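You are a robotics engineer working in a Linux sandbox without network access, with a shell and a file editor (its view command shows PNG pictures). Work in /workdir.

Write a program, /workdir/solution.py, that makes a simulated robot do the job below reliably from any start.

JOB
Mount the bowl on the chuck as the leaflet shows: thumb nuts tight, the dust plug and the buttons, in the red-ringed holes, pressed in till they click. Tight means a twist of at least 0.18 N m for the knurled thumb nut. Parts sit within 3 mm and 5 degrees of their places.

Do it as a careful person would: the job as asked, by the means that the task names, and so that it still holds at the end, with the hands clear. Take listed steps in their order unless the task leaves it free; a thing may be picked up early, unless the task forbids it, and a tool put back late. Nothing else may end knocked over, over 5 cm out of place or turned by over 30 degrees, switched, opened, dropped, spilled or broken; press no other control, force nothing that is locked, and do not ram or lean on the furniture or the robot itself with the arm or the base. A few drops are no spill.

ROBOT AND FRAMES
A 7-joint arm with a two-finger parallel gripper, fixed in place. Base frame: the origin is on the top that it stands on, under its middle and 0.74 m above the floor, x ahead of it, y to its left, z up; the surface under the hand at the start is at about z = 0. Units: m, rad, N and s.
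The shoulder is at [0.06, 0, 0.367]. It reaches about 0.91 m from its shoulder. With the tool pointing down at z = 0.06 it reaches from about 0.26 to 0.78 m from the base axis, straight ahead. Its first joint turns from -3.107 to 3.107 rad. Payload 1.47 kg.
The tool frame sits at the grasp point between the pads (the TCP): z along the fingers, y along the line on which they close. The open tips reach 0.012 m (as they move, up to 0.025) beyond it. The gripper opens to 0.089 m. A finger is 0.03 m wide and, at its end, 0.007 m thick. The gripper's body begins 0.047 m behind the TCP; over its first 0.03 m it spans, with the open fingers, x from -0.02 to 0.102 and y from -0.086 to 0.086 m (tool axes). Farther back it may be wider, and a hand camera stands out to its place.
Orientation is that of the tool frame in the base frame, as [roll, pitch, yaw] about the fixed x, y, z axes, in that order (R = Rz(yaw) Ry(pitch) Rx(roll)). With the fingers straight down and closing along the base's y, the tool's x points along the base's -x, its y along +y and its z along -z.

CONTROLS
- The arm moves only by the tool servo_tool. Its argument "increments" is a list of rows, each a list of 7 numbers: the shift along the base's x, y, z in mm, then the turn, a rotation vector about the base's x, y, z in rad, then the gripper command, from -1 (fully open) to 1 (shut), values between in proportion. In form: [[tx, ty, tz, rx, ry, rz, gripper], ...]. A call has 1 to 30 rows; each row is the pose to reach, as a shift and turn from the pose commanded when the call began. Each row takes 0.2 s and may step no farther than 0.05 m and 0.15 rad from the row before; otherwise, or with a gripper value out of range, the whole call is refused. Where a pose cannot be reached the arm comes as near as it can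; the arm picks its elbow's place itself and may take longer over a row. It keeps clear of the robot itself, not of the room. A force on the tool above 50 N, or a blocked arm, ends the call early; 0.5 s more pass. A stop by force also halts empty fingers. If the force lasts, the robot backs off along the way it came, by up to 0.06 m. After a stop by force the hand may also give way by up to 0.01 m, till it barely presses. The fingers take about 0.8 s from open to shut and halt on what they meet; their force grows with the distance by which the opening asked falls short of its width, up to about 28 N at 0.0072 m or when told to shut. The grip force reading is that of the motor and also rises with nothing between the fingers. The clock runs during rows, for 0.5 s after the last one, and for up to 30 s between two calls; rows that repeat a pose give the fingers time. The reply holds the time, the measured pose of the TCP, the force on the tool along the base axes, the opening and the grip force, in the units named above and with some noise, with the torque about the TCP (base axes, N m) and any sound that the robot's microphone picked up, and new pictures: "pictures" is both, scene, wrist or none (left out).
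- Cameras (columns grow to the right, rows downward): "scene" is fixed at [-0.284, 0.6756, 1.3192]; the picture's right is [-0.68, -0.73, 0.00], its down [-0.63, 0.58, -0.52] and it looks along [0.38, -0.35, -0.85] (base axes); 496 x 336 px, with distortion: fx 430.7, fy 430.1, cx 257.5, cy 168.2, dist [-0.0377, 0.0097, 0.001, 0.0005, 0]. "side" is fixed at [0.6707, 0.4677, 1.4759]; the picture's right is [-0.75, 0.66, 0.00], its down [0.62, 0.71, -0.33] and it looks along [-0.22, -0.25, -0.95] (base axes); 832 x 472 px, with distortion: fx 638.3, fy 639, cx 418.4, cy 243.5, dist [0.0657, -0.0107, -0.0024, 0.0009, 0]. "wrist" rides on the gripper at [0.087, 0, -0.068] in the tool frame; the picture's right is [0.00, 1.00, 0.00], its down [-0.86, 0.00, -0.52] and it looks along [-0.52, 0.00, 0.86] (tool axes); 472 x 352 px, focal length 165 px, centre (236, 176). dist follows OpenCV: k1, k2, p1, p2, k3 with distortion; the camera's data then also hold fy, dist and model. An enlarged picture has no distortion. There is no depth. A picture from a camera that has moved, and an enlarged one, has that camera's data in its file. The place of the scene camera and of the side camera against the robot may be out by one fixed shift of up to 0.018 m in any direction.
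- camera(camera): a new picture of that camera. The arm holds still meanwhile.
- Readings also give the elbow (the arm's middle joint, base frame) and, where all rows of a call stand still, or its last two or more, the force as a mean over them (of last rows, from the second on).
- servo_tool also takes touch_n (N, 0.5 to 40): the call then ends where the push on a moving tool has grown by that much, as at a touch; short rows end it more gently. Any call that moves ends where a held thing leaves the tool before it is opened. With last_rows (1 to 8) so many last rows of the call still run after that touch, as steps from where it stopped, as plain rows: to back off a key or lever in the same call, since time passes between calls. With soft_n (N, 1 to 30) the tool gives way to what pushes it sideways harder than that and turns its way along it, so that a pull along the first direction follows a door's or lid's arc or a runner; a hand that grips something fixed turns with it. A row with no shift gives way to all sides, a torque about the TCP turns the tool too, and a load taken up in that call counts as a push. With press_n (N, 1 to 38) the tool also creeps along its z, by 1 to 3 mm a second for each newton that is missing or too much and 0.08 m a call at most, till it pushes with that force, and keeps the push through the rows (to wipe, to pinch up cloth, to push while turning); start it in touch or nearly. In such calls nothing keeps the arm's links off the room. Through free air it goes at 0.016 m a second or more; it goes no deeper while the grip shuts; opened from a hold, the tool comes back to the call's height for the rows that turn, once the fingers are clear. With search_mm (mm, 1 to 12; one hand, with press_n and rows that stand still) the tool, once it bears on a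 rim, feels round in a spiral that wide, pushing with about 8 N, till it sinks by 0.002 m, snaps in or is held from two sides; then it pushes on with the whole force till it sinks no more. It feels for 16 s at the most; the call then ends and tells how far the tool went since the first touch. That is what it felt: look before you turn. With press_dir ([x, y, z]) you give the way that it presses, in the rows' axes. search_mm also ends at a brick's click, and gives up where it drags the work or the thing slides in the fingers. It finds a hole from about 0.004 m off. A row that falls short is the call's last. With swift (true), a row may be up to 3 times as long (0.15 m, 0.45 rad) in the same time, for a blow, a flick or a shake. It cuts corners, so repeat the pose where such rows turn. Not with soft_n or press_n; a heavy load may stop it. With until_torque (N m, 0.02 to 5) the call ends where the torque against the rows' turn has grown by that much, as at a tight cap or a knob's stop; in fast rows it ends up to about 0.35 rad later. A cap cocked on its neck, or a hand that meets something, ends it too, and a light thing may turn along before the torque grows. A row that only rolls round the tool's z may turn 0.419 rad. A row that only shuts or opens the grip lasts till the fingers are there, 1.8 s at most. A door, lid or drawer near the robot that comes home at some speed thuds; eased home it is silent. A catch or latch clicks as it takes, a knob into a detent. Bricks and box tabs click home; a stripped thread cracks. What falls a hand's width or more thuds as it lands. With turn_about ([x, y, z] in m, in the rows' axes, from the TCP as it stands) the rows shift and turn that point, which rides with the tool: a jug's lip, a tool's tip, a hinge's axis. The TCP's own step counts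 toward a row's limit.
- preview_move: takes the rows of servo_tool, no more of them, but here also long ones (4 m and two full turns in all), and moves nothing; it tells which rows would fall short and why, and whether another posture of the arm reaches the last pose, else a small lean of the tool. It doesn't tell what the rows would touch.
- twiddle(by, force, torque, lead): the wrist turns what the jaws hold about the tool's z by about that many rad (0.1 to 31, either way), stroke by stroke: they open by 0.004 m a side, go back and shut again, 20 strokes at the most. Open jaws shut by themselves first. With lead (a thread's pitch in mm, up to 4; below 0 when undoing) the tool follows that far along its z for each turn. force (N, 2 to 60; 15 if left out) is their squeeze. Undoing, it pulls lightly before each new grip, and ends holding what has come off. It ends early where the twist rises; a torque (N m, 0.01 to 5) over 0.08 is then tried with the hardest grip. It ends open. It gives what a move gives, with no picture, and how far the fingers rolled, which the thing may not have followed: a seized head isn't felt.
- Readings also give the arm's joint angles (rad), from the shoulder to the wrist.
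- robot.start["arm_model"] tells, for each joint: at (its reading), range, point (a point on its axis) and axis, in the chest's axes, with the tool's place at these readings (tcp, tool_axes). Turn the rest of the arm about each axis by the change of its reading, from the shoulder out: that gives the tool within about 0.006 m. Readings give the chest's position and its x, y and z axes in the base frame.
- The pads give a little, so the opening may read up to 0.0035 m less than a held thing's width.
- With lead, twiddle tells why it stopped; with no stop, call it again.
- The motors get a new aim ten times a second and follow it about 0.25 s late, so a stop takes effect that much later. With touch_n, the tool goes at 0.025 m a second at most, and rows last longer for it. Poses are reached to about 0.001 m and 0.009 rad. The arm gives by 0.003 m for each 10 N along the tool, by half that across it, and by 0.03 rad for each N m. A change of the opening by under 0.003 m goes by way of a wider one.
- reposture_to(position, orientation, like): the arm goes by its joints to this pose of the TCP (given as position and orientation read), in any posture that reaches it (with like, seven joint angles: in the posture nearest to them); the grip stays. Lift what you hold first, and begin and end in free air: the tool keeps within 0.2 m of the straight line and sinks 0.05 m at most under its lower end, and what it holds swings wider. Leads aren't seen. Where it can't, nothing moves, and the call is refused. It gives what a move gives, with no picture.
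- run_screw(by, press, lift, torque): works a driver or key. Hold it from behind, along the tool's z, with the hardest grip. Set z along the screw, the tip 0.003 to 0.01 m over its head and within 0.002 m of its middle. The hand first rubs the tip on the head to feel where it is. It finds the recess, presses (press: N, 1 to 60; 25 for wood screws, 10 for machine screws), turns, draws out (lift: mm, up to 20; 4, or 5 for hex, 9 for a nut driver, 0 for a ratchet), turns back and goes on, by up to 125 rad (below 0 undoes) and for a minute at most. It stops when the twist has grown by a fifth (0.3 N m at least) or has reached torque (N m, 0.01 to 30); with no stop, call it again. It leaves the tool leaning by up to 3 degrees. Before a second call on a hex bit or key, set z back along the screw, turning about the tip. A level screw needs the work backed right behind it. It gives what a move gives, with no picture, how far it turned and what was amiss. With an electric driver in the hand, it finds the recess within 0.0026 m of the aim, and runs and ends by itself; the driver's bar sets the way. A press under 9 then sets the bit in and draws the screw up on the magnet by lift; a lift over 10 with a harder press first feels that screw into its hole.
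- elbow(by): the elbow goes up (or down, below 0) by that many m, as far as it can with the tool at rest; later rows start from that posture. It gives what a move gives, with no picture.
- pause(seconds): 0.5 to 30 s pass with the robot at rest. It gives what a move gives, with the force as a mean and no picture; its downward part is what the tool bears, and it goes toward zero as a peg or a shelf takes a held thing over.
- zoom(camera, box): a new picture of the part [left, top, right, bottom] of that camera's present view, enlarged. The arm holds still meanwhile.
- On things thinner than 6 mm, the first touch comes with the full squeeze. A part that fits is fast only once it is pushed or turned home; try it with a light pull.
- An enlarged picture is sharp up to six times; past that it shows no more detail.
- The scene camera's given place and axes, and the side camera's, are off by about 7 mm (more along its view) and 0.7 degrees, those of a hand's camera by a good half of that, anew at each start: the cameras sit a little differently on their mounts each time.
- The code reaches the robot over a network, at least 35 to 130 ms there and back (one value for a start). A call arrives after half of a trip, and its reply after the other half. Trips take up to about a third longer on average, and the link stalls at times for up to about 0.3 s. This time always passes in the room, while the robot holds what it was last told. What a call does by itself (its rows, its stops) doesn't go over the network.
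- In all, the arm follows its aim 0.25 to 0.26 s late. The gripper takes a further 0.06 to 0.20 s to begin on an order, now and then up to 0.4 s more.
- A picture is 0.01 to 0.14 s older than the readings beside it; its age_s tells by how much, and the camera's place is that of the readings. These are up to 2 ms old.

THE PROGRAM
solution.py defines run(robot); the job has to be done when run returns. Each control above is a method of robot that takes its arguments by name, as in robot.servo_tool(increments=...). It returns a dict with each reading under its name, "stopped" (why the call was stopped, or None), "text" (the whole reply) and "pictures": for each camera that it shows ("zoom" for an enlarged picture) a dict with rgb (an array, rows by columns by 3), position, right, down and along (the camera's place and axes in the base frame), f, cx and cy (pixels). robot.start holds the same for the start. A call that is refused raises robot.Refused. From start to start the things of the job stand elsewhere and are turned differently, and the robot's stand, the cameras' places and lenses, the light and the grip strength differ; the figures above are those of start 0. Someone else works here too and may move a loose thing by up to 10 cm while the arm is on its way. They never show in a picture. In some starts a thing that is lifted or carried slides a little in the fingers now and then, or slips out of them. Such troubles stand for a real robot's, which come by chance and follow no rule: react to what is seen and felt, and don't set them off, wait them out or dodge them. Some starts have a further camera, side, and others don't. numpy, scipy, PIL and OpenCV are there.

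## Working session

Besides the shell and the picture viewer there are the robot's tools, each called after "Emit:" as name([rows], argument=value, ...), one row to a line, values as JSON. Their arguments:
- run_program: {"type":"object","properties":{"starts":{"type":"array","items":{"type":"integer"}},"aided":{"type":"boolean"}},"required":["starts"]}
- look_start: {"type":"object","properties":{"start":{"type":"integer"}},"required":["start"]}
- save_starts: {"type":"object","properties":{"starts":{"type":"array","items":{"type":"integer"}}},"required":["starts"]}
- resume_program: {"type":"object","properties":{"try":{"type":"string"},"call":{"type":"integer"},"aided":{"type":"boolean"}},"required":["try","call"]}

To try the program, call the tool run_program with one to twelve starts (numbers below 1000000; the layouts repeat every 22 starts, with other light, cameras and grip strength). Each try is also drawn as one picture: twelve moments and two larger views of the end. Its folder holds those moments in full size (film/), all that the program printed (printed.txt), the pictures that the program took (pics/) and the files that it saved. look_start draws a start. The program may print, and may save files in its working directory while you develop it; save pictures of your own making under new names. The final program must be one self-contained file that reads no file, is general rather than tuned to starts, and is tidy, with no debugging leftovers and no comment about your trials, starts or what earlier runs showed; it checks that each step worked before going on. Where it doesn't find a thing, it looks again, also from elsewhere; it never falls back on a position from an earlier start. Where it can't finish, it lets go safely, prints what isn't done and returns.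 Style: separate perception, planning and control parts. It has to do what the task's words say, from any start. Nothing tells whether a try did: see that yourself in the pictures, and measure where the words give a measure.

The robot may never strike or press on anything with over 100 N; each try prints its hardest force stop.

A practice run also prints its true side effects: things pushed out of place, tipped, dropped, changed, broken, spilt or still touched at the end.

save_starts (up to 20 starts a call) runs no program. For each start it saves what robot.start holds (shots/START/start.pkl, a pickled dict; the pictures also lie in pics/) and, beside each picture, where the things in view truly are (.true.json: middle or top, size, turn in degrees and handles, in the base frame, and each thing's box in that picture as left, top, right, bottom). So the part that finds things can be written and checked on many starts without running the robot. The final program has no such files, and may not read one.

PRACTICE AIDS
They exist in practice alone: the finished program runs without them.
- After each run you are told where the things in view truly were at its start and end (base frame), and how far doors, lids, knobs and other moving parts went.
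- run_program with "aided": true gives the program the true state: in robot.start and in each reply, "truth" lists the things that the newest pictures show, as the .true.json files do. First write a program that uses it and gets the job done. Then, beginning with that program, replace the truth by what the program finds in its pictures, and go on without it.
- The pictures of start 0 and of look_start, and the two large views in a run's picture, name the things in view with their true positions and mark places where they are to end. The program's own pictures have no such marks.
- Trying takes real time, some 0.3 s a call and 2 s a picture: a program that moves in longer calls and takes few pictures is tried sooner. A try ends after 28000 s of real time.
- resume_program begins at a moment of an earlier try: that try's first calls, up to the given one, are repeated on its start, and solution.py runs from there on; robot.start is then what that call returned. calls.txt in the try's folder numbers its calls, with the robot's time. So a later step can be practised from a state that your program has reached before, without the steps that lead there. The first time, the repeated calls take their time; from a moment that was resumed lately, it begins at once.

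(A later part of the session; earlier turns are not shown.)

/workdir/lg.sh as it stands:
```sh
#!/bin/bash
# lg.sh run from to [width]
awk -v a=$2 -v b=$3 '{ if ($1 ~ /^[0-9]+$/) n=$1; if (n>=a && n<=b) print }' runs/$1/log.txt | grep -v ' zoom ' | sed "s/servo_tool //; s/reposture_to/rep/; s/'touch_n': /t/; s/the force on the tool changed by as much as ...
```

```bash
cd /workdir && grep -h "twiddle" runs/027_start{0,1,2,5,6,8,10,12,14}/log.txt | sed "s/{'by': 31, 'lead': //; s/ M \[[^]]*\]//; s/'torque': //; s/ F \[[^]]*\]//; s/fingers rolled//" | cut -c1-170
```

```text
236 441s twiddle 1.5, 0.25} -> [0.3763, 0.0697, 0.1345] w 38.9 g0  {'': 18.5, 'strokes': 7}
237 501s twiddle 1.5, 0.25} -> [0.376, 0.0697, 0.1314] w 38.9 g0  {'': 15.708, 'strokes': 6}
238 535s twiddle 0.1, 0.25} -> [0.376, 0.0697, 0.1309] w 39.1 g0 the twist at the wrist rose to the torque asked for {'': 3.63, 'strokes': 4}
264 638s twiddle 1.5, 0.25} -> [0.3297, 0.1158, 0.1359] w 38.8 g0  {'': 20.071, 'strokes': 7}
265 698s twiddle 1.5, 0.25} -> [0.3291, 0.116, 0.1324] w 38.8 g0  {'': 15.533, 'strokes': 6}
266 742s twiddle 1.5, 0.25} -> [0.3297, 0.1159, 0.1312] w 38.8 g0 the twist at the wrist rose to the torque asked for {'': 6.772, 'strokes': 5}
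292 844s twiddle 1.5, 0.25} -> [0.2845, 0.0699, 0.1322] w 38.7 g0  {'': 18.675, 'strokes': 7}
293 904s twiddle 1.5, 0.25} -> [0.2842, 0.07, 0.1304] w 38.7 g0  {'': 15.359, 'strokes': 6}
294 939s twiddle 0.1, 0.25} -> [0.2844, 0.0701, 0.13] w 38.7 g0 the twist at the wrist rose to the torque asked for {'': 3.91, 'strokes': 4}
320 1041s twiddle 1.5, 0.25} -> [0.3304, 0.0235, 0.1329] w 38.6 g0  {'': 19.897, 'strokes': 7}
321 1101s twiddle 1.5, 0.25} -> [0.3295, 0.024, 0.1298] w 38.6 g0  {'': 15.708, 'strokes': 6}
322 1126s twiddle 0.1, 0.25} -> [0.33, 0.0242, 0.1295] w 38.6 g0 the twist at the wrist rose to the torque asked for {'': 2.461, 'strokes': 3}
236 449s twiddle 1.5, 0.25} -> [0.3298, -0.1263, 0.136] w 39.4 g0  {'': 17.628, 'strokes': 7}
237 509s twiddle 1.5, 0.25} -> [0.3298, -0.1262, 0.1327] w 39.9 g0  {'': 15.708, 'strokes': 6}
238 545s twiddle 1.5, 0.25} -> [0.3301, -0.1262, 0.1312] w 39.9 g0 the twist at the wrist rose to the torque asked for {'': 5.253, 'strokes': 4}
265 662s twiddle 1.5, 0.25} -> [0.3765, -0.0798, 0.134] w 39.0 g0  {'': 18.85, 'strokes': 7}
266 722s twiddle 1.5, 0.25} -> [0.3763, -0.0801, 0.1293] w 39.0 g0  {'': 15.708, 'strokes': 6}
267 788s twiddle 0.1, 0.25} -> [0.3765, -0.0806, 0.1285] w 39.0 g0 the twist at the wrist rose to the torque asked for {'': 6.946, 'strokes': 8}
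294 892s twiddle 1.5, 0.25} -> [0.3299, -0.0338, 0.1323] w 38.7 g0  {'': 17.802, 'strokes': 7}
295 951s twiddle 1.5, 0.25} -> [0.33, -0.034, 0.1283] w 38.7 g0  {'': 15.708, 'strokes': 6}
296 986s twiddle 0.1, 0.25} -> [0.3301, -0.0341, 0.1273] w 38.7 g0 the twist at the wrist rose to the torque asked for {'': 4.381, 'strokes': 4}
323 1090s twiddle 1.5, 0.25} -> [0.2843, -0.0804, 0.1341] w 38.5 g0  {'': 18.85, 'strokes': 7}
324 1149s twiddle 1.5, 0.25} -> [0.2838, -0.0802, 0.1326] w 39.8 g0  {'': 15.708, 'strokes': 6}
325 1183s twiddle 1.5, 0.25} -> [0.284, -0.0803, 0.1322] w 39.2 g0 the twist at the wrist rose to the torque asked for {'': 3.665, 'strokes': 4}
316 576s twiddle 1.5, 0.25} -> [0.28, -0.226, 0.1336] w 39.1 g0  {'': 18.151, 'strokes': 7}
317 635s twiddle 1.5, 0.25} -> [0.2799, -0.2262, 0.1309] w 39.1 g0  {'': 15.708, 'strokes': 6}
318 709s twiddle 0.1, 0.25} -> [0.2795, -0.226, 0.129] w 40.0 g0  {'': 8.36, 'strokes': 8}
319 771s twiddle 0.1, 0.25} -> [0.2782, -0.2263, 0.1286] w 38.6 g0  {'': 16.755, 'strokes': 6}
320 850s twiddle 0.1, 0.25} -> [0.2794, -0.2262, 0.1286] w 38.6 g0 the twist at the wrist rose to the torque asked for {'': 9.756, 'strokes': 8}
347 955s twiddle 1.5, 0.25} -> [0.3262, -0.1798, 0.1347] w 38.9 g0  {'': 19.024, 'strokes': 7}
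348 1014s twiddle 1.5, 0.25} -> [0.3256, -0.1798, 0.1315] w 39.5 g0  {'': 15.708, 'strokes': 6}
349 1089s twiddle 1.5, 0.25} -> [0.3266, -0.1804, 0.1301] w 39.0 g0  {'': 10.734, 'strokes': 8}
350 1117s twiddle 0.1, 0.25} -> [0.3262, -0.18, 0.1293] w 40.0 g0 the twist at the wrist rose to the torque asked for {'': 2.182, 'strokes': 4}
376 1221s twiddle 1.5, 0.25} -> [0.2801, -0.1339, 0.1328] w 38.8 g0  {'': 18.151, 'strokes': 7}
377 1281s twiddle 1.5, 0.25} -> [0.2797, -0.1339, 0.13] w 38.8 g0  {'': 15.533, 'strokes': 6}
378 1353s twiddle 0.1, 0.25} -> [0.28, -0.1337, 0.1288] w 38.8 g0  {'': 10.455, 'strokes': 8}
379 1423s twiddle 0.1, 0.25} -> [0.2797, -0.1329, 0.1301] w 39.4 g0  {'': 14.678, 'strokes': 8}
380 1487s twiddle 0.1, 0.25} -> [0.28, -0.1336, 0.1292] w 39.4 g0 the twist at the wrist rose to the torque asked for {'': 9.669, 'strokes': 6}
406 1594s twiddle 1.5, 0.25} -> [0.2343, -0.1801, 0.1322] w 39.8 g0  {'': 19.897, 'strokes': 7}
407 1653s twiddle 1.5, 0.25} -> [0.2343, -0.1795, 0.1303] w 39.8 g0  {'': 15.533, 'strokes': 6}
408 1686s twiddle 0.1, 0.25} -> [0.2341, -0.18, 0.1295] w 39.8 g0 the twist at the wrist rose to the torque asked for {'': 3.211, 'strokes': 4}
223 419s twiddle 1.5, 0.25} -> [0.3295, -0.0758, 0.1329] w 38.9 g0  {'': 17.802, 'strokes': 7}
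224 479s twiddle 1.5, 0.25} -> [0.3309, -0.0756, 0.1311] w 38.9 g0  {'': 15.708, 'strokes': 6}
225 514s twiddle 1.5, 0.25} -> [0.3308, -0.0764, 0.1295] w 38.9 g0 the twist at the wrist rose to the torque asked for {'': 4.433, 'strokes': 4}
251 617s twiddle 1.5, 0.25} -> [0.3757, -0.0304, 0.1333] w 38.7 g0  {'': 17.977, 'strokes': 7}
252 676s twiddle 1.5, 0.25} -> [0.3759, -0.0301, 0.1297] w 38.7 g0  {'': 15.708, 'strokes': 6}
253 710s twiddle 0.1, 0.25} -> [0.3759, -0.0301, 0.1286] w 38.7 g0 the twist at the wrist rose to the torque asked for {'': 4.538, 'strokes': 4}
280 815s twiddle 1.5, 0.25} -> [0.3304, 0.0159, 0.1337] w 40.0 g0  {'': 17.802, 'strokes': 7}
281 874s twiddle 1.5, 0.25} -> [0.3296, 0.0165, 0.1309] w 40.0 g0  {'': 15.708, 'strokes': 6}
282 919s twiddle 0.1, 0.25} -> [0.33, 0.0161, 0.1298] w 40.0 g0 the twist at the wrist rose to the torque asked for {'': 4.73, 'strokes': 5}
309 1024s twiddle 1.5, 0.25} -> [0.284, -0.0304, 0.1349] w 39.0 g0  {'': 16.755, 'strokes': 6}
310 1085s twiddle 1.5, 0.25} -> [0.284, -0.0299, 0.1322] w 39.0 g0  {'': 16.755, 'strokes': 6}
311 1128s twiddle 1.5, 0.25} -> [0.2836, -0.0303, 0.132] w 39.0 g0 the twist at the wrist rose to the torque asked for {'': 4.381, 'strokes': 5}
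250 513s twiddle 1.5, 0.25} -> [0.3767, 0.1706, 0.1323] w 39.2 g0  {'': 18.151, 'strokes': 7}
251 573s twiddle 1.5, 0.25} -> [0.3757, 0.1696, 0.1291] w 40.2 g0  {'': 15.708, 'strokes': 6}
252 633s twiddle 0.1, 0.25} -> [0.3757, 0.1699, 0.1279] w 39.3 g0  {'': 7.313, 'strokes': 7}
253 705s twiddle 0.1, 0.25} -> [0.3759, 0.17, 0.1269] w 40.1 g0  {'': 13.265, 'strokes': 7}
254 767s twiddle 0.1, 0.25} -> [0.3766, 0.1701, 0.1257] w 40.1 g0  {'': 7.313, 'strokes': 8}
255 807s twiddle 0.1, 0.21} -> [0.376, 0.17, 0.1243] w 38.7 g0 the twist at the wrist rose to the torque asked for {'': 5.655, 'strokes': 5}
307 955s twiddle 1.5, 0.25} -> [0.3301, 0.2159, 0.134] w 39.2 g0  {'': 18.675, 'strokes': 7}
308 1015s twiddle 1.5, 0.25} -> [0.3297, 0.2157, 0.1321] w 39.2 g0  {'': 15.708, 'strokes': 6}
309 1076s twiddle 1.5, 0.25} -> [0.3305, 0.216, 0.1307] w 39.4 g0  {'': 7.313, 'strokes': 7}
310 1135s twiddle 0.1, 0.25} -> [0.3299, 0.2161, 0.1307] w 39.4 g0 it turns too hard, or the strokes slip, at about 0.24 N m {'': 5.306, 'strokes': 8}
321 1165s twiddle 0.1, 0.25} -> [0.3299, 0.2155, 0.1299] w 40.1 g0 the twist at the wrist rose to the torque asked for {'': 0.908, 'strokes': 2}
347 1268s twiddle 1.5, 0.25} -> [0.2838, 0.1702, 0.1318] w 38.7 g0  {'': 18.5, 'strokes': 7}
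348 1328s twiddle 1.5, 0.25} -> [0.2834, 0.1699, 0.1283] w 38.7 g0  {'': 15.708, 'strokes': 6}
349 1363s twiddle 0.1, 0.25} -> [0.2842, 0.1701, 0.1268] w 39.3 g0 the twist at the wrist rose to the torque asked for {'': 3.648, 'strokes': 4}
242 496s twiddle 1.5, 0.25} -> [0.3301, -0.1261, 0.1328] w 38.7 g0  {'': 17.977, 'strokes': 7}
243 556s twiddle 1.5, 0.25} -> [0.3294, -0.1257, 0.1301] w 38.7 g0  {'': 15.533, 'strokes': 6}
244 592s twiddle 0.1, 0.25} -> [0.3295, -0.1257, 0.1293] w 38.7 g0 the twist at the wrist rose to the torque asked for {'': 4.538, 'strokes': 4}
279 710s twiddle 1.5, 0.25} -> [0.3769, -0.0791, 0.135] w 39.3 g0  {'': 18.326, 'strokes': 7}
280 769s twiddle 1.5, 0.25} -> [0.3758, -0.0802, 0.1328] w 39.3 g0  {'': 15.708, 'strokes': 6}
281 841s twiddle 1.5, 0.25} -> [0.3759, -0.0796, 0.1306] w 40.2 g0  {'': 10.455, 'strokes': 8}
282 927s twiddle 1.5, 0.25} -> [0.3761, -0.0798, 0.1287] w 39.1 g0  {'': 9.442, 'strokes': 10}
283 974s twiddle 0.1, 0.25} -> [0.3766, -0.0801, 0.1278] w 39.9 g0 the twist at the wrist rose to the torque asked for {'': 4.468, 'strokes': 6}
309 1079s twiddle 1.5, 0.25} -> [0.3299, -0.034, 0.1368] w 38.7 g0  {'': 20.071, 'strokes': 7}
310 1138s twiddle 1.5, 0.25} -> [0.3299, -0.0341, 0.1328] w 38.7 g0  {'': 15.708, 'strokes': 6}
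311 1199s twiddle 1.5, 0.25} -> [0.3302, -0.0344, 0.1312] w 39.2 g0  {'': 8.029, 'strokes': 6}
312 1213s twiddle 1.5, 0.25} -> [0.33, -0.0341, 0.131] w 40.0 g0 the twist at the wrist rose to the torque asked for {'': 0.541, 'strokes': 2}
338 1318s twiddle 1.5, 0.25} -> [0.2841, -0.0805, 0.1332] w 38.8 g0  {'': 18.85, 'strokes': 7}
339 1377s twiddle 1.5, 0.25} -> [0.2842, -0.0802, 0.1303] w 38.8 g0  {'': 15.708, 'strokes': 6}
340 1421s twiddle 0.1, 0.25} -> [0.2842, -0.0802, 0.1295] w 38.8 g0 the twist at the wrist rose to the torque asked for {'': 3.63, 'strokes': 5}
238 465s twiddle 1.5, 0.25} -> [0.2302, 0.2842, 0.1333] w 39.8 g0  {'': 18.85, 'strokes': 7}
239 524s twiddle 1.5, 0.25} -> [0.23, 0.284, 0.1305] w 39.8 g0  {'': 15.882, 'strokes': 6}
240 560s twiddle 0.1, 0.25} -> [0.2294, 0.2834, 0.1292] w 39.8 g0 the twist at the wrist rose to the torque asked for {'': 3.84, 'strokes': 4}
266 662s twiddle 1.5, 0.25} -> [0.2756, 0.3299, 0.1336] w 40.0 g0  {'': 17.977, 'strokes': 7}
267 721s twiddle 1.5, 0.25} -> [0.2762, 0.3297, 0.1306] w 39.3 g0  {'': 15.708, 'strokes': 6}
268 780s twiddle 0.1, 0.25} -> [0.2763, 0.3302, 0.1295] w 39.6 g0 the twist at the wrist rose to the torque asked for {'': 6.981, 'strokes': 7}
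295 887s twiddle 1.5, 0.25} -> [0.2309, 0.3758, 0.1361] w 38.7 g0  {'': 19.024, 'strokes': 7}
296 949s twiddle 1.5, 0.25} -> [0.2304, 0.3759, 0.1339] w 38.7 g0  {'': 15.708, 'strokes': 6}
297 1009s twiddle 1.5, 0.25} -> [0.2303, 0.3753, 0.1327] w 38.7 g0  {'': 10.489, 'strokes': 7}
298 1034s twiddle 1.5, 0.25} -> [0.2304, 0.376, 0.1322] w 40.1 g0 the twist at the wrist rose to the torque asked for {'': 1.03, 'strokes': 2}
387 1270s twiddle 1.5, 0.25} -> [0.184, 0.3294, 0.1329] w 38.8 g0  {'': 17.453, 'strokes': 7}
388 1330s twiddle 1.5, 0.25} -> [0.1839, 0.3305, 0.1303] w 38.8 g0  {'': 15.533, 'strokes': 6}
389 1366s twiddle 0.1, 0.25} -> [0.1837, 0.3302, 0.1292] w 38.8 g0 the twist at the wrist rose to the torque asked for {'': 5.253, 'strokes': 4}
286 562s twiddle 1.5, 0.25} -> [0.2873, 0.1796, 0.1329] w 38.7 g0  {'': 17.279, 'strokes': 7}
287 622s twiddle 1.5, 0.25} -> [0.2871, 0.1796, 0.1286] w 38.7 g0  {'': 16.406, 'strokes': 6}
288 684s twiddle 0.1, 0.25} -> [0.2865, 0.1799, 0.1272] w 39.0 g0  {'': 7.156, 'strokes': 7}
289 712s twiddle 0.1, 0.25} -> [0.2874, 0.1797, 0.1274] w 40.1 g0 the twist at the wrist rose to the torque asked for {'': 3.054, 'strokes': 4}
316 814s twiddle 1.5, 0.25} -> [0.2865, 0.2446, 0.1336] w 38.7 g0  {'': 18.151, 'strokes': 7}
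317 874s twiddle 1.5, 0.25} -> [0.2869, 0.2455, 0.1313] w 38.7 g0  {'': 15.533, 'strokes': 6}
318 916s twiddle 1.5, 0.25} -> [0.2871, 0.2449, 0.1306] w 38.7 g0 the twist at the wrist rose to the torque asked for {'': 4.52, 'strokes': 5}
363 1049s twiddle 1.5, 0.25} -> [0.2216, 0.2448, 0.136] w 38.9 g0  {'': 19.897, 'strokes': 7}
364 1109s twiddle 1.5, 0.25} -> [0.2221, 0.2447, 0.1327] w 38.9 g0  {'': 15.708, 'strokes': 6}
365 1187s twiddle 1.5, 0.25} -> [0.2214, 0.2448, 0.1293] w 38.9 g0  {'': 10.455, 'strokes': 9}
366 1214s twiddle 0.1, 0.25} -> [0.2226, 0.2449, 0.1286] w 38.9 g0 the twist at the wrist rose to the torque asked for {'': 2.618, 'strokes': 4}
392 1320s twiddle 1.5, 0.25} -> [0.2221, 0.1801, 0.1334] w 38.7 g0  {'': 18.5, 'strokes': 7}
393 1380s twiddle 1.5, 0.25} -> [0.2218, 0.1791, 0.1297] w 38.7 g0  {'': 15.359, 'strokes': 6}
394 1417s twiddle 0.1, 0.25} -> [0.2225, 0.1795, 0.1287] w 38.7 g0 the twist at the wrist rose to the torque asked for {'': 4.695, 'strokes': 4}
247 465s twiddle 1.5, 0.25} -> [0.3298, 0.2844, 0.1321] w 38.7 g0  {'': 19.548, 'strokes': 7}
248 524s twiddle 1.5, 0.25} -> [0.3301, 0.2839, 0.1291] w 38.7 g0  {'': 15.533, 'strokes': 6}
249 582s twiddle 0.1, 0.25} -> [0.33, 0.2843, 0.1284] w 38.7 g0 the twist at the wrist rose to the torque asked for {'': 5.463, 'strokes': 7}
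275 686s twiddle 1.5, 0.25} -> [0.3758, 0.3294, 0.1346] w 38.7 g0  {'': 18.5, 'strokes': 7}
276 746s twiddle 1.5, 0.25} -> [0.3759, 0.3297, 0.1333] w 38.7 g0  {'': 15.708, 'strokes': 6}
277 780s twiddle 1.5, 0.25} -> [0.3762, 0.33, 0.1335] w 38.7 g0 the twist at the wrist rose to the torque asked for {'': 3.648, 'strokes': 4}
303 887s twiddle 1.5, 0.25} -> [0.3313, 0.3768, 0.1342] w 38.9 g0  {'': 19.548, 'strokes': 7}
304 946s twiddle 1.5, 0.25} -> [0.3303, 0.3758, 0.1326] w 38.9 g0  {'': 15.708, 'strokes': 6}
305 971s twiddle 1.5, 0.25} -> [0.3302, 0.3766, 0.1322] w 38.9 g0 the twist at the wrist rose to the torque asked for {'': 2.548, 'strokes': 3}
```

```bash
cd /workdir && ./lg.sh 027_start14 312 400 200
```

```text
312 981s (3,[-0.2,0.3,34.7],1.0) -> [0.3294,0.3762,0.1754] F [0.0,-0.5,-0.9] w 0.3 g22  
   top excess 0.2 thumb nut 3
== mount thumb nut
== inspect thumb nut upright [-0.18  0.38]
313 987s rep [ 1.96  0.34 -0.    2.28  0.    0.53 -1.81] -> [-0.1138,0.4283,0.1216] F [-0.3,0.4,-0.1] w 0.3 g23  
314 988s (1,[0.0,0.0,0.0],-1.0) -> [-0.1137,0.4279,0.121] F [0.02,-0.12,0.03] w 88.8 g0  
317 993s rep [ 1.48  0.26  0.58  2.26 -0.23  0.67  1.39] -> [-0.155,0.4083,0.1695] F [-0.1,0.1,-0.5] w 88.8 g0  
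   measured upright 0.89 head 0 true tilt 0 err [0.6 0.1 0. ]
== take thumb nut upright [-0.1804  0.3811]
320 996s (1,[0.0,0.0,0.0],0.06) -> [-0.1551,0.4084,0.1694] F [-0.02,0.01,0.17] w 42.0 g0  
321 997s rep [ 1.52  0.37  0.59  2.31 -0.39  0.56  1.11] -> [-0.1811,0.3811,0.124] F [-1.3,0.4,-0.5] w 42.0 g0  
   way: ends seated cost 0.5 tilt 0.00 open 16 goal [-0.1804  0.3811  0.032 ]
323 999s (2,[-0.0,0.0,-51.8],0.06,{t5}) -> [-0.1804,0.3813,0.072] F [-1.0,-1.0,-0.1] w 42.0 g0  
324 1002s (8,[0.0,0.0,-40.0],0.06,{t4}) -> [-0.1806,0.3814,0.0323] F [-0.1,-0.3,-0.4] w 42.0 g0  
325 1003s (2,[0.0,0.0,0.0],1.0) -> [-0.1807,0.3814,0.0322] F [0.07,-0.17,0.1] w 25.6 g28  
326 1005s (8,[0.0,0.0,40.0],1.0) -> [-0.1799,0.3804,0.072] F [-0.3,0.5,0.4] w 0.0 g23  
327 1006s (6,[0.0,0.0,60.5],1.0) -> [-0.1802,0.381,0.0723] F [-0.7,1.3,1.6] w 0.0 g23 row 1: the held thing left the tool; the commanded pose is now t 
!! setback: the thumb nut is not in the fingers thumb nut upright [-0.1804  0.3811]
328 1008s (6,[0.0,0.0,57.7],1.0) -> [-0.18,0.3802,0.1295] F [0.9,-0.1,-0.2] w 0.0 g23  
329 1012s rep [ 1.57  0.13  0.4   2.22 -0.07  0.8  -1.76] -> [-0.1167,0.4272,0.2217] F [0.1,-0.1,0.2] w 0.0 g23  
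330 1013s (1,[0.0,0.0,0.0],-1.0) -> [-0.1167,0.4272,0.2215] F [0.14,-0.02,-0.07] w 88.7 g0  
== inspect thumb nut upright [-0.1568  0.3761]
332 1015s rep [ 1.91  0.31 -0.    2.32  0.    0.51 -1.86] -> [-0.0904,0.4242,0.1209] F [-0.6,-0.3,0.7] w 88.7 g0  
335 1019s rep [ 1.6   0.24  0.43  2.27 -0.16  0.66  0.9 ] -> [-0.1454,0.4122,0.1695] F [0.1,-0.5,-1.0] w 88.7 g0  
   measured lying 0.84 head -9 true tilt 90 err [-0.8  0.5 -0.3]
== take thumb nut lying [-0.1554  0.3758]
338 1021s (1,[0.0,0.0,0.0],0.06) -> [-0.1454,0.412,0.1692] F [0.07,-0.05,-0.16] w 41.9 g0  
339 1023s rep [1.47 0.24 0.55 2.53 0.37 0.28 1.81] -> [-0.1448,0.374,0.1272] F [0.8,0.1,-0.1] w 41.9 g0  
   way: ends upright cost 0.6 tilt -0.27 open 16 goal [-0.1454  0.3741  0.0306]
341 1026s (2,[-0.0,0.0,-56.4],0.06,{t5}) -> [-0.1447,0.3742,0.0713] F [0.1,-1.2,0.3] w 41.9 g0  
342 1028s (9,[0.0,0.0,-40.0],0.06,{t4}) -> [-0.1458,0.3744,0.0304] F [1.4,-0.4,0.3] w 41.9 g0  
343 1030s (2,[0.0,0.0,0.0],1.0) -> [-0.1457,0.3743,0.0305] F [-0.27,0.05,0.0] w 25.5 g28  
344 1032s (9,[0.0,0.0,40.0],1.0) -> [-0.1459,0.3743,0.0567] F [-0.1,0.1,0.2] w 0.0 g22 row 8: the held thing left the tool; the commanded pose is now t 
345 1034s (7,[0.5,-0.2,74.4],1.0) -> [-0.1452,0.3729,0.131] F [0.3,0.2,0.9] w 0.0 g22  
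!! setback: the thumb nut is not in the fingers thumb nut lying [-0.1554  0.3758]
346 1036s rep [1.64 0.19 0.33 2.42 0.3  0.77 0.75] -> [-0.1282,0.3241,0.1392] F [-0.3,-1.2,-0.6] w 0.0 g22  
347 1039s rep [ 1.92 -0.14 -0.    2.52  0.    0.76 -1.02] -> [-0.0684,0.3565,0.2219] F [0.0,0.2,-0.6] w 0.0 g22  
348 1041s (1,[0.0,0.0,0.0],-1.0) -> [-0.0685,0.3564,0.2217] F [-0.05,-0.07,0.14] w 88.7 g0  
== inspect thumb nut upright [-0.1606  0.3765]
350 1042s rep [ 1.91  0.24 -0.    2.44  0.    0.46 -1.44] -> [-0.0808,0.3934,0.1209] F [-0.2,-0.8,-0.4] w 88.7 g0  
353 1047s rep [ 1.44  0.18  0.56  2.37 -0.16  0.63  1.71] -> [-0.1258,0.3917,0.1695] F [-0.5,0.3,0.5] w 88.7 g0  
   measured lying 0.85 head -9 true tilt 90 err [-0.2 -0.8 -0.3]
== take thumb nut lying [-0.1567  0.3754]
356 1049s (1,[0.0,0.0,0.0],0.06) -> [-0.126,0.3919,0.1696] F [-0.11,0.06,0.07] w 41.9 g0  
357 1050s rep [1.47 0.24 0.55 2.53 0.37 0.27 1.81] -> [-0.1469,0.3736,0.1269] F [0.0,1.2,0.5] w 41.9 g0  
   way: ends upright cost 0.5 tilt -0.27 open 16 goal [-0.1467  0.3738  0.0306]
359 1053s (2,[-0.0,0.0,-56.4],0.06,{t5}) -> [-0.1479,0.3742,0.0698] F [1.1,-0.2,-0.9] w 41.9 g0  
360 1055s (9,[0.0,0.0,-40.0],0.06,{t4}) -> [-0.147,0.3739,0.0306] F [-0.2,-0.4,0.5] w 41.9 g0  
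361 1057s (2,[0.0,0.0,0.0],1.0) -> [-0.1469,0.3738,0.0305] F [0.03,0.06,0.39] w 26.0 g28  
362 1059s (9,[0.0,0.0,40.0],1.0) -> [-0.1463,0.3735,0.07] F [0.3,-0.2,-0.8] w 26.0 g28  
363 1061s (6,[0.0,0.0,60.5],1.0) -> [-0.1465,0.3731,0.1309] F [0.5,0.7,-0.8] w 26.0 g28  
== put_down upright
   posture differs [ 1.42  0.36  0.43  2.22  0.76  0.21 -1.08]
364 1065s rep [ 1.29  0.64  0.26  1.66  0.76  1.06 -1.86] -> [-0.0928,0.5372,0.1826] F [0.6,-0.3,0.1] w 0.0 g23 the held thing left the tool; the commanded pose is now the measured one {'heard': 'thud
!! setback: the thumb nut is not in the fingers thumb nut lying [-0.1567  0.3754]
365 1067s rep [ 1.75  0.23 -0.    2.08  0.    0.84 -0.76] -> [-0.0289,0.4912,0.2225] F [0.4,-0.4,0.1] w 0.0 g23  
366 1069s (1,[0.0,0.0,0.0],-1.0) -> [-0.0289,0.4913,0.2223] F [-0.01,0.09,-0.1] w 88.9 g0  
== inspect thumb nut upright [-0.11    0.4746]
368 1070s rep [ 1.77  0.35 -0.    2.26  0.    0.53 -1.17] -> [-0.0306,0.4579,0.1213] F [0.4,0.1,0.4] w 88.9 g0  
371 1073s rep [ 1.95  0.25 -0.    2.23  0.    0.66 -2.66] -> [-0.114,0.4367,0.1696] F [-0.4,0.1,0.1] w 88.9 g0  
   measured upright 0.88 head 0 true tilt 0 err [0.1 0.4 0. ]
== take thumb nut upright [-0.1089  0.4764]
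374 1075s (1,[0.0,0.0,0.0],0.06) -> [-0.1138,0.437,0.1696] F [-0.03,0.07,0.08] w 42.2 g0  
375 1078s rep [ 1.66  0.45  0.25  2.1  -0.19  0.61 -1.09] -> [-0.1084,0.4758,0.1229] F [0.9,-0.1,-0.3] w 42.2 g0  
   way: ends seated cost 0.4 tilt 0.00 open 16 goal [-0.1089  0.4764  0.032 ]
377 1081s (2,[-0.0,0.0,-51.8],0.06,{t5}) -> [-0.1085,0.4761,0.072] F [0.3,-0.3,0.4] w 42.2 g0  
378 1083s (8,[0.0,0.0,-40.0],0.06,{t4}) -> [-0.1086,0.4765,0.0327] F [0.4,-0.1,-1.2] w 42.2 g0  
379 1084s (2,[0.0,0.0,0.0],1.0) -> [-0.1086,0.4763,0.0328] F [-0.13,-0.21,0.16] w 26.0 g28  
380 1086s (8,[0.0,0.0,40.0],1.0) -> [-0.1092,0.4763,0.0717] F [-0.4,-0.1,-0.3] w 26.0 g28  
381 1088s (6,[0.0,0.0,60.5],1.0) -> [-0.1085,0.4759,0.1318] F [-0.1,1.2,-0.6] w 26.0 g28  
== fit thumb nut upright [0.284  0.3299]
382 1091s rep [ 0.98  0.03 -0.    2.49 -0.    0.62  0.45] -> [0.2838,0.3293,0.1781] F [-0.1,-1.0,0.4] w 0.3 g23 the held thing left the tool; the commanded pose is now the measured one {'heard': 'thud
!! setback: the thumb nut is not in the fingers thumb nut upright [-0.1089  0.4764]
   no way
== search thumb nut
   no way
   no way
383 1124s rep [ 1.76 -1.46 -0.82  2.51 -0.25  1.32 -1.6 ] -> [0.2251,0.2182,0.4615] F [0.0,-0.5,-0.2] w 0.3 g23  
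384 1126s rep [ 2.86 -1.71 -0.47  2.96  0.16  1.65 -1.02] -> [-0.0827,-0.0185,0.3631] F [-0.7,0.5,0.8] w 0.3 g22  
385 1128s rep [ 2.71 -1.05  0.31  2.85  0.27  1.34 -1.8 ] -> [-0.1473,0.0105,0.302] F [0.0,0.0,-0.3] w 0.3 g23  
386 1129s (1,[0.0,0.0,0.0],-1.0) -> [-0.1471,0.0105,0.3017] F [-0.01,0.04,0.05] w 88.9 g0  
   no way
388 1151s rep [ 2.71 -0.62  0.09  3.02  0.07  0.74 -0.63] -> [-0.1608,0.0851,0.1877] F [-1.1,-0.4,0.1] w 88.9 g0  
   no way
   no way
   no way
   no way
   no way
   no way
   no way
   no way
   posture differs [ 1.74 -1.36  0.18  2.75 -2.11 -1.23  2.56]
390 1186s rep [ 2.94 -1.82  0.22  3.07  0.09  0.9   0.67] -> [-0.1917,0.0319,0.4503] F [0.1,0.5,0.5] w 88.9 g0  
391 1192s rep [ 2.69 -1.42 -0.57  2.73  0.29  1.86 -1.2 ] -> [-0.0499,0.0055,0.423] F [-1.3,-0.8,0.0] w 88.9 g0  
REFUSED rep it found no way there; nothing moved
392 1193s rep [ 2.61 -1.39 -0.78  2.64  0.12  1.92 -1.05] -> [-0.0112,0.0601,0.4119] F [-0.2,0.0,-0.4] w 88.9 g0  
REFUSED rep it found no way there; nothing moved
REFUSED rep it found no way there; nothing moved
REFUSED rep it found no way there; nothing moved
393 1194s (1,[12.0,12.3,-5.6],-1.0) -> [0.0008,0.0719,0.405] F [0.2,-1.0,0.3] w 88.9 g0  
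REFUSED rep it found no way there; nothing moved
394 1195s (1,[11.6,11.3,-7.0],-1.0) -> [0.0007,0.0717,0.405] F [-0.2,0.2,0.5] w 88.9 g0  {'out of reach,approached as far as the arm can': "row 1 (row 1: the arm would meet the robot's body; short by 
   no way
395 1197s rep [ 1.21 -0.4  -0.38  2.38  0.    1.14 -1.59] -> [0.292,0.2756,0.3402] F [-0.5,0.8,-0.3] w 88.9 g0  
398 1199s rep [ 1.22 -0.37 -0.    2.37  0.16  1.16 -1.73] -> [0.1533,0.3479,0.3403] F [0.2,-0.3,0.0] w 88.9 g0  
```

```bash
cd /workdir && ./lg.sh 027_start2 72 112 180; echo ...; ./lg.sh 027_start2 236 246 200; echo ...; ./lg.sh 027_start2 612 626 200
```

```text
72 86s (1,[0.0,0.0,0.0],0.08) -> [0.3846,-0.2718,0.1099] F [0.17,0.06,-0.04] w 40.8 g0  
73 87s rep [-0.65  0.25 -0.01  2.23 -0.1   0.85 -0.33] -> [0.3863,-0.272,0.1601] F [0.5,0.1,0.8] w 40.8 g0  
74 88s rep [-0.65  0.33 -0.02  2.24 -0.11  0.76 -0.32] -> [0.3861,-0.2722,0.1261] F [-0.7,0.1,0.3] w 40.8 g0  
   way: ends seated cost 0.9 tilt -0.20 open 16 goal [ 0.3858 -0.2723  0.0525]
76 90s (2,[0.0,-0.0,-33.9],0.08,{t5}) -> [0.3861,-0.2728,0.0922] F [0.1,-0.8,-0.2] w 40.8 g0  
77 93s (8,[0.0,0.0,-40.0],0.08,{t4}) -> [0.3857,-0.2726,0.0519] F [1.0,0.3,-0.5] w 40.8 g0  
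78 94s (2,[0.0,0.0,0.0],1.0) -> [0.3857,-0.2726,0.052] F [-0.1,0.14,-0.11] w 0.0 g17  
79 96s (1,[0.0,0.0,0.0],0.08) -> [0.3857,-0.2726,0.052] F [0.07,-0.01,-0.13] w 40.6 g0  
80 98s (8,[0.0,0.0,40.0],0.08) -> [0.3861,-0.2723,0.0923] F [0.8,-0.4,-0.1] w 40.6 g0  
81 100s (6,[0.0,0.0,60.5],0.08) -> [0.3863,-0.2728,0.1532] F [0.1,-0.1,0.1] w 40.6 g0  
!! setback: the fingers did not close on the dust plug as they should dust plug upright [ 0.3851 -0.2721]
82 103s rep [-0.86  0.11  0.    2.24 -0.    0.8  -2.11] -> [0.3602,-0.3467,0.2219] F [0.2,-0.4,-0.7] w 40.6 g0  
83 104s (1,[0.0,0.0,0.0],-1.0) -> [0.3609,-0.3472,0.2215] F [0.05,-0.05,0.03] w 88.6 g0  
== inspect dust plug upright [ 0.3415 -0.3149]
85 106s rep [-1.03  0.26  0.    2.37 -0.    0.52 -1.86] -> [0.2865,-0.3749,0.1313] F [-0.7,0.6,0.1] w 88.6 g0  
88 110s rep [-0.84  0.28  0.    2.43 -0.    0.43  0.42] -> [0.3413,-0.314,0.1099] F [-0.1,0.1,0.1] w 88.6 g0  
   measured lying 0.97 head 44 true tilt 90 err [-0.1 -0.  -0.5]
== take dust plug lying [ 0.3432 -0.3138]
   no way
!! setback: the dust plug cannot be reached dust plug lying [ 0.3432 -0.3138]
91 113s (3,[0.0,0.0,20.1],-1.0) -> [0.3412,-0.3141,0.1298] F [0.0,-0.4,0.5] w 88.6 g0  
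== make_room 
92 116s (2,[0.0,0.0,0.0],1.0) -> [0.3413,-0.3143,0.1296] F [0.05,0.1,0.09] w 0.1 g17  
93 117s rep [-0.77  0.25  0.    2.4  -0.    0.49  0.01] -> [0.3671,-0.299,0.1238] F [-0.5,-0.1,-0.6] w 0.1 g18  
   shove [ 0.3673 -0.2995  0.0269] [ 0.3391 -0.3278  0.0269] cost 1.8
94 120s (2,[0.0,-0.0,-57.5],1.0,{t5}) -> [0.3672,-0.2988,0.0667] F [0.1,-0.5,-0.2] w 0.1 g17  
95 123s (9,[0.0,0.0,-40.0],1.0,{t3}) -> [0.3675,-0.3001,0.027] F [-0.9,-0.5,0.6] w 0.1 g18  
96 126s (14,[-28.3,-28.3,0.0],1.0,{t8}) -> [0.3388,-0.3275,0.0267] F [-0.2,0.4,0.7] w 0.1 g18  
97 128s (6,[0.0,0.0,40.0],1.0) -> [0.3389,-0.3278,0.0672] F [-0.6,-0.4,-0.2] w 0.1 g18  
98 130s (6,[0.0,0.0,57.2],1.0) -> [0.339,-0.3278,0.1238] F [0.5,-0.5,0.5] w 0.1 g17  
99 132s rep [-1.02 -0.05  0.    2.43 -0.    0.76 -1.44] -> [0.271,-0.3451,0.222] F [-1.3,1.5,-0.1] w 0.1 g18  
100 134s (1,[0.0,0.0,0.0],-1.0) -> [0.2714,-0.3458,0.2219] F [0.08,0.21,0.12] w 88.6 g0  
== inspect dust plug upright [ 0.3117 -0.3424]
102 136s rep [-1.11  0.12  0.    2.57 -0.    0.45 -1.11] -> [0.2299,-0.3422,0.1312] F [0.7,0.5,0.4] w 88.6 g0  
105 139s rep [-0.94  0.29  0.    2.41 -0.    0.44 -2.61] -> [0.3119,-0.3435,0.1102] F [0.1,-0.5,-0.4] w 88.6 g0  
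   measured lying 0.96 head 39 true tilt 90 err [ 0.1 -0.6  0.5]
== take dust plug lying [ 0.3137 -0.3408]
108 142s (1,[0.0,0.0,0.0],0.08) -> [0.3117,-0.3435,0.1102] F [-0.22,0.18,0.06] w 40.6 g0  
109 143s rep [-0.96  0.15  0.02  2.4  -0.    0.59 -2.62] -> [0.3119,-0.3434,0.1602] F [-0.4,0.6,1.3] w 40.6 g0  
110 145s rep [-1.22  0.33 -0.02  2.21  0.79  1.04 -2.48] -> [0.31,-0.3438,0.1595] F [0.6,-0.4,0.4] w 40.6 g0  
111 146s rep [-1.22  0.41 -0.01  2.2   0.82  0.99 -2.54] -> [0.3104,-0.344,0.1282] F [-0.3,0.5,0.2] w 40.6 g0  
   way: ends lying cost 5.9 tilt 0.70 open 16 goal [ 0.31   -0.3438  0.0313]
...
236 361s rep [ 1.13 -0.    0.    2.77 -0.    0.37  2.17] -> [0.1978,0.2938,0.1229] F [0.5,-0.6,-0.2] w 46.1 g0  
   way: ends seated cost 0.1 tilt 0.00 open 16 goal [0.1976 0.2947 0.0268]
238 364s (2,[0.0,0.0,-56.5],-0.03,{t5}) -> [0.1977,0.2952,0.0662] F [-0.6,0.1,-0.9] w 46.1 g0  
239 367s (9,[0.0,0.0,-40.0],-0.03,{t4}) -> [0.1982,0.2947,0.0273] F [0.9,0.7,0.7] w 46.1 g0  
240 368s (2,[0.0,0.0,0.0],1.0) -> [0.1978,0.2946,0.0271] F [-0.13,-0.04,0.51] w 30.0 g28  
241 370s (9,[0.0,0.0,40.0],1.0) -> [0.1973,0.2949,0.0667] F [0.2,0.3,-1.4] w 30.0 g28  
242 373s (6,[0.0,0.0,60.5],1.0) -> [0.1974,0.294,0.1274] F [-0.3,0.3,-0.2] w 0.0 g18 row 6: the held thing left the tool; the commanded pose is now t 
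!! setback: the jaw is not in the fingers jaw upright [0.2116 0.2711]
243 373s (1,[0.0,0.0,2.6],1.0) -> [0.1975,0.2942,0.1298] F [-0.7,0.0,0.3] w 0.0 g18  
244 375s rep [ 1.27 -0.12 -0.    2.5  -0.    0.76  2.53] -> [0.1732,0.3688,0.222] F [0.2,-0.1,0.0] w 0.0 g18  
245 377s (1,[0.0,0.0,0.0],-1.0) -> [0.1733,0.3688,0.2217] F [0.09,-0.06,0.09] w 88.9 g0  
== inspect jaw upright [0.2053 0.2924]
...
612 2036s (1,[0.0,0.0,0.0],0.22) -> [0.0299,-0.4609,0.1019] F [0.04,0.09,0.02] w 33.9 g0  
613 2037s rep [-1.56  0.25 -0.08  2.27  0.03  0.63  2.53] -> [0.03,-0.462,0.1602] F [-0.7,-0.1,0.0] w 33.9 g0  
614 2041s rep [-1.63  0.52 -0.01  1.91 -0.02  1.06 -0.05] -> [0.0258,-0.4592,0.1284] F [0.2,0.8,0.1] w 33.9 g0  
   way: ends seated cost 0.3 tilt -0.35 open 16 goal [ 0.0258 -0.4591  0.0422]
616 2043s (2,[-0.0,-0.0,-45.9],0.22,{t5}) -> [0.026,-0.4594,0.0826] F [1.0,-1.0,-0.2] w 33.9 g0  
617 2046s (9,[0.0,0.0,-40.0],0.22,{t4}) -> [0.0258,-0.4591,0.0421] F [0.4,0.7,-0.4] w 33.9 g0  
618 2047s (2,[0.0,0.0,0.0],1.0) -> [0.0258,-0.4592,0.0423] F [-0.02,-0.03,0.26] w 18.2 g28  
619 2050s (9,[0.0,0.0,40.0],1.0) -> [0.0258,-0.4589,0.0829] F [-0.8,0.1,-0.3] w 18.2 g28  
620 2052s (6,[0.0,0.0,60.5],1.0) -> [0.0262,-0.4594,0.1429] F [-0.4,-0.4,0.2] w 18.2 g28  
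== fit button upright [ 0.2445 -0.0981]
621 2054s rep [-0.5  -0.36 -0.    2.81  0.01  1.04  0.02] -> [0.2457,-0.0981,0.1877] F [-0.4,-0.2,0.1] w 0.0 g22 the held thing left the tool; the commanded pose is now the measured one 
!! setback: the button is not in the fingers button upright [ 0.0258 -0.4576]
622 2058s rep [-0.3  -0.53  0.    2.86  0.    0.82  2.63] -> [0.3229,-0.0819,0.2218] F [0.2,-0.3,0.1] w 0.0 g23  
623 2060s (1,[0.0,0.0,0.0],-1.0) -> [0.3228,-0.0819,0.2217] F [-0.36,-0.03,-0.03] w 88.8 g0  
== inspect button upright [ 0.3776 -0.6502]
625 2064s rep [-1.1   0.83 -0.    1.42 -0.    0.89  0.16] -> [0.3529,-0.5726,0.1243] F [0.0,0.1,-0.1] w 88.8 g0  
```

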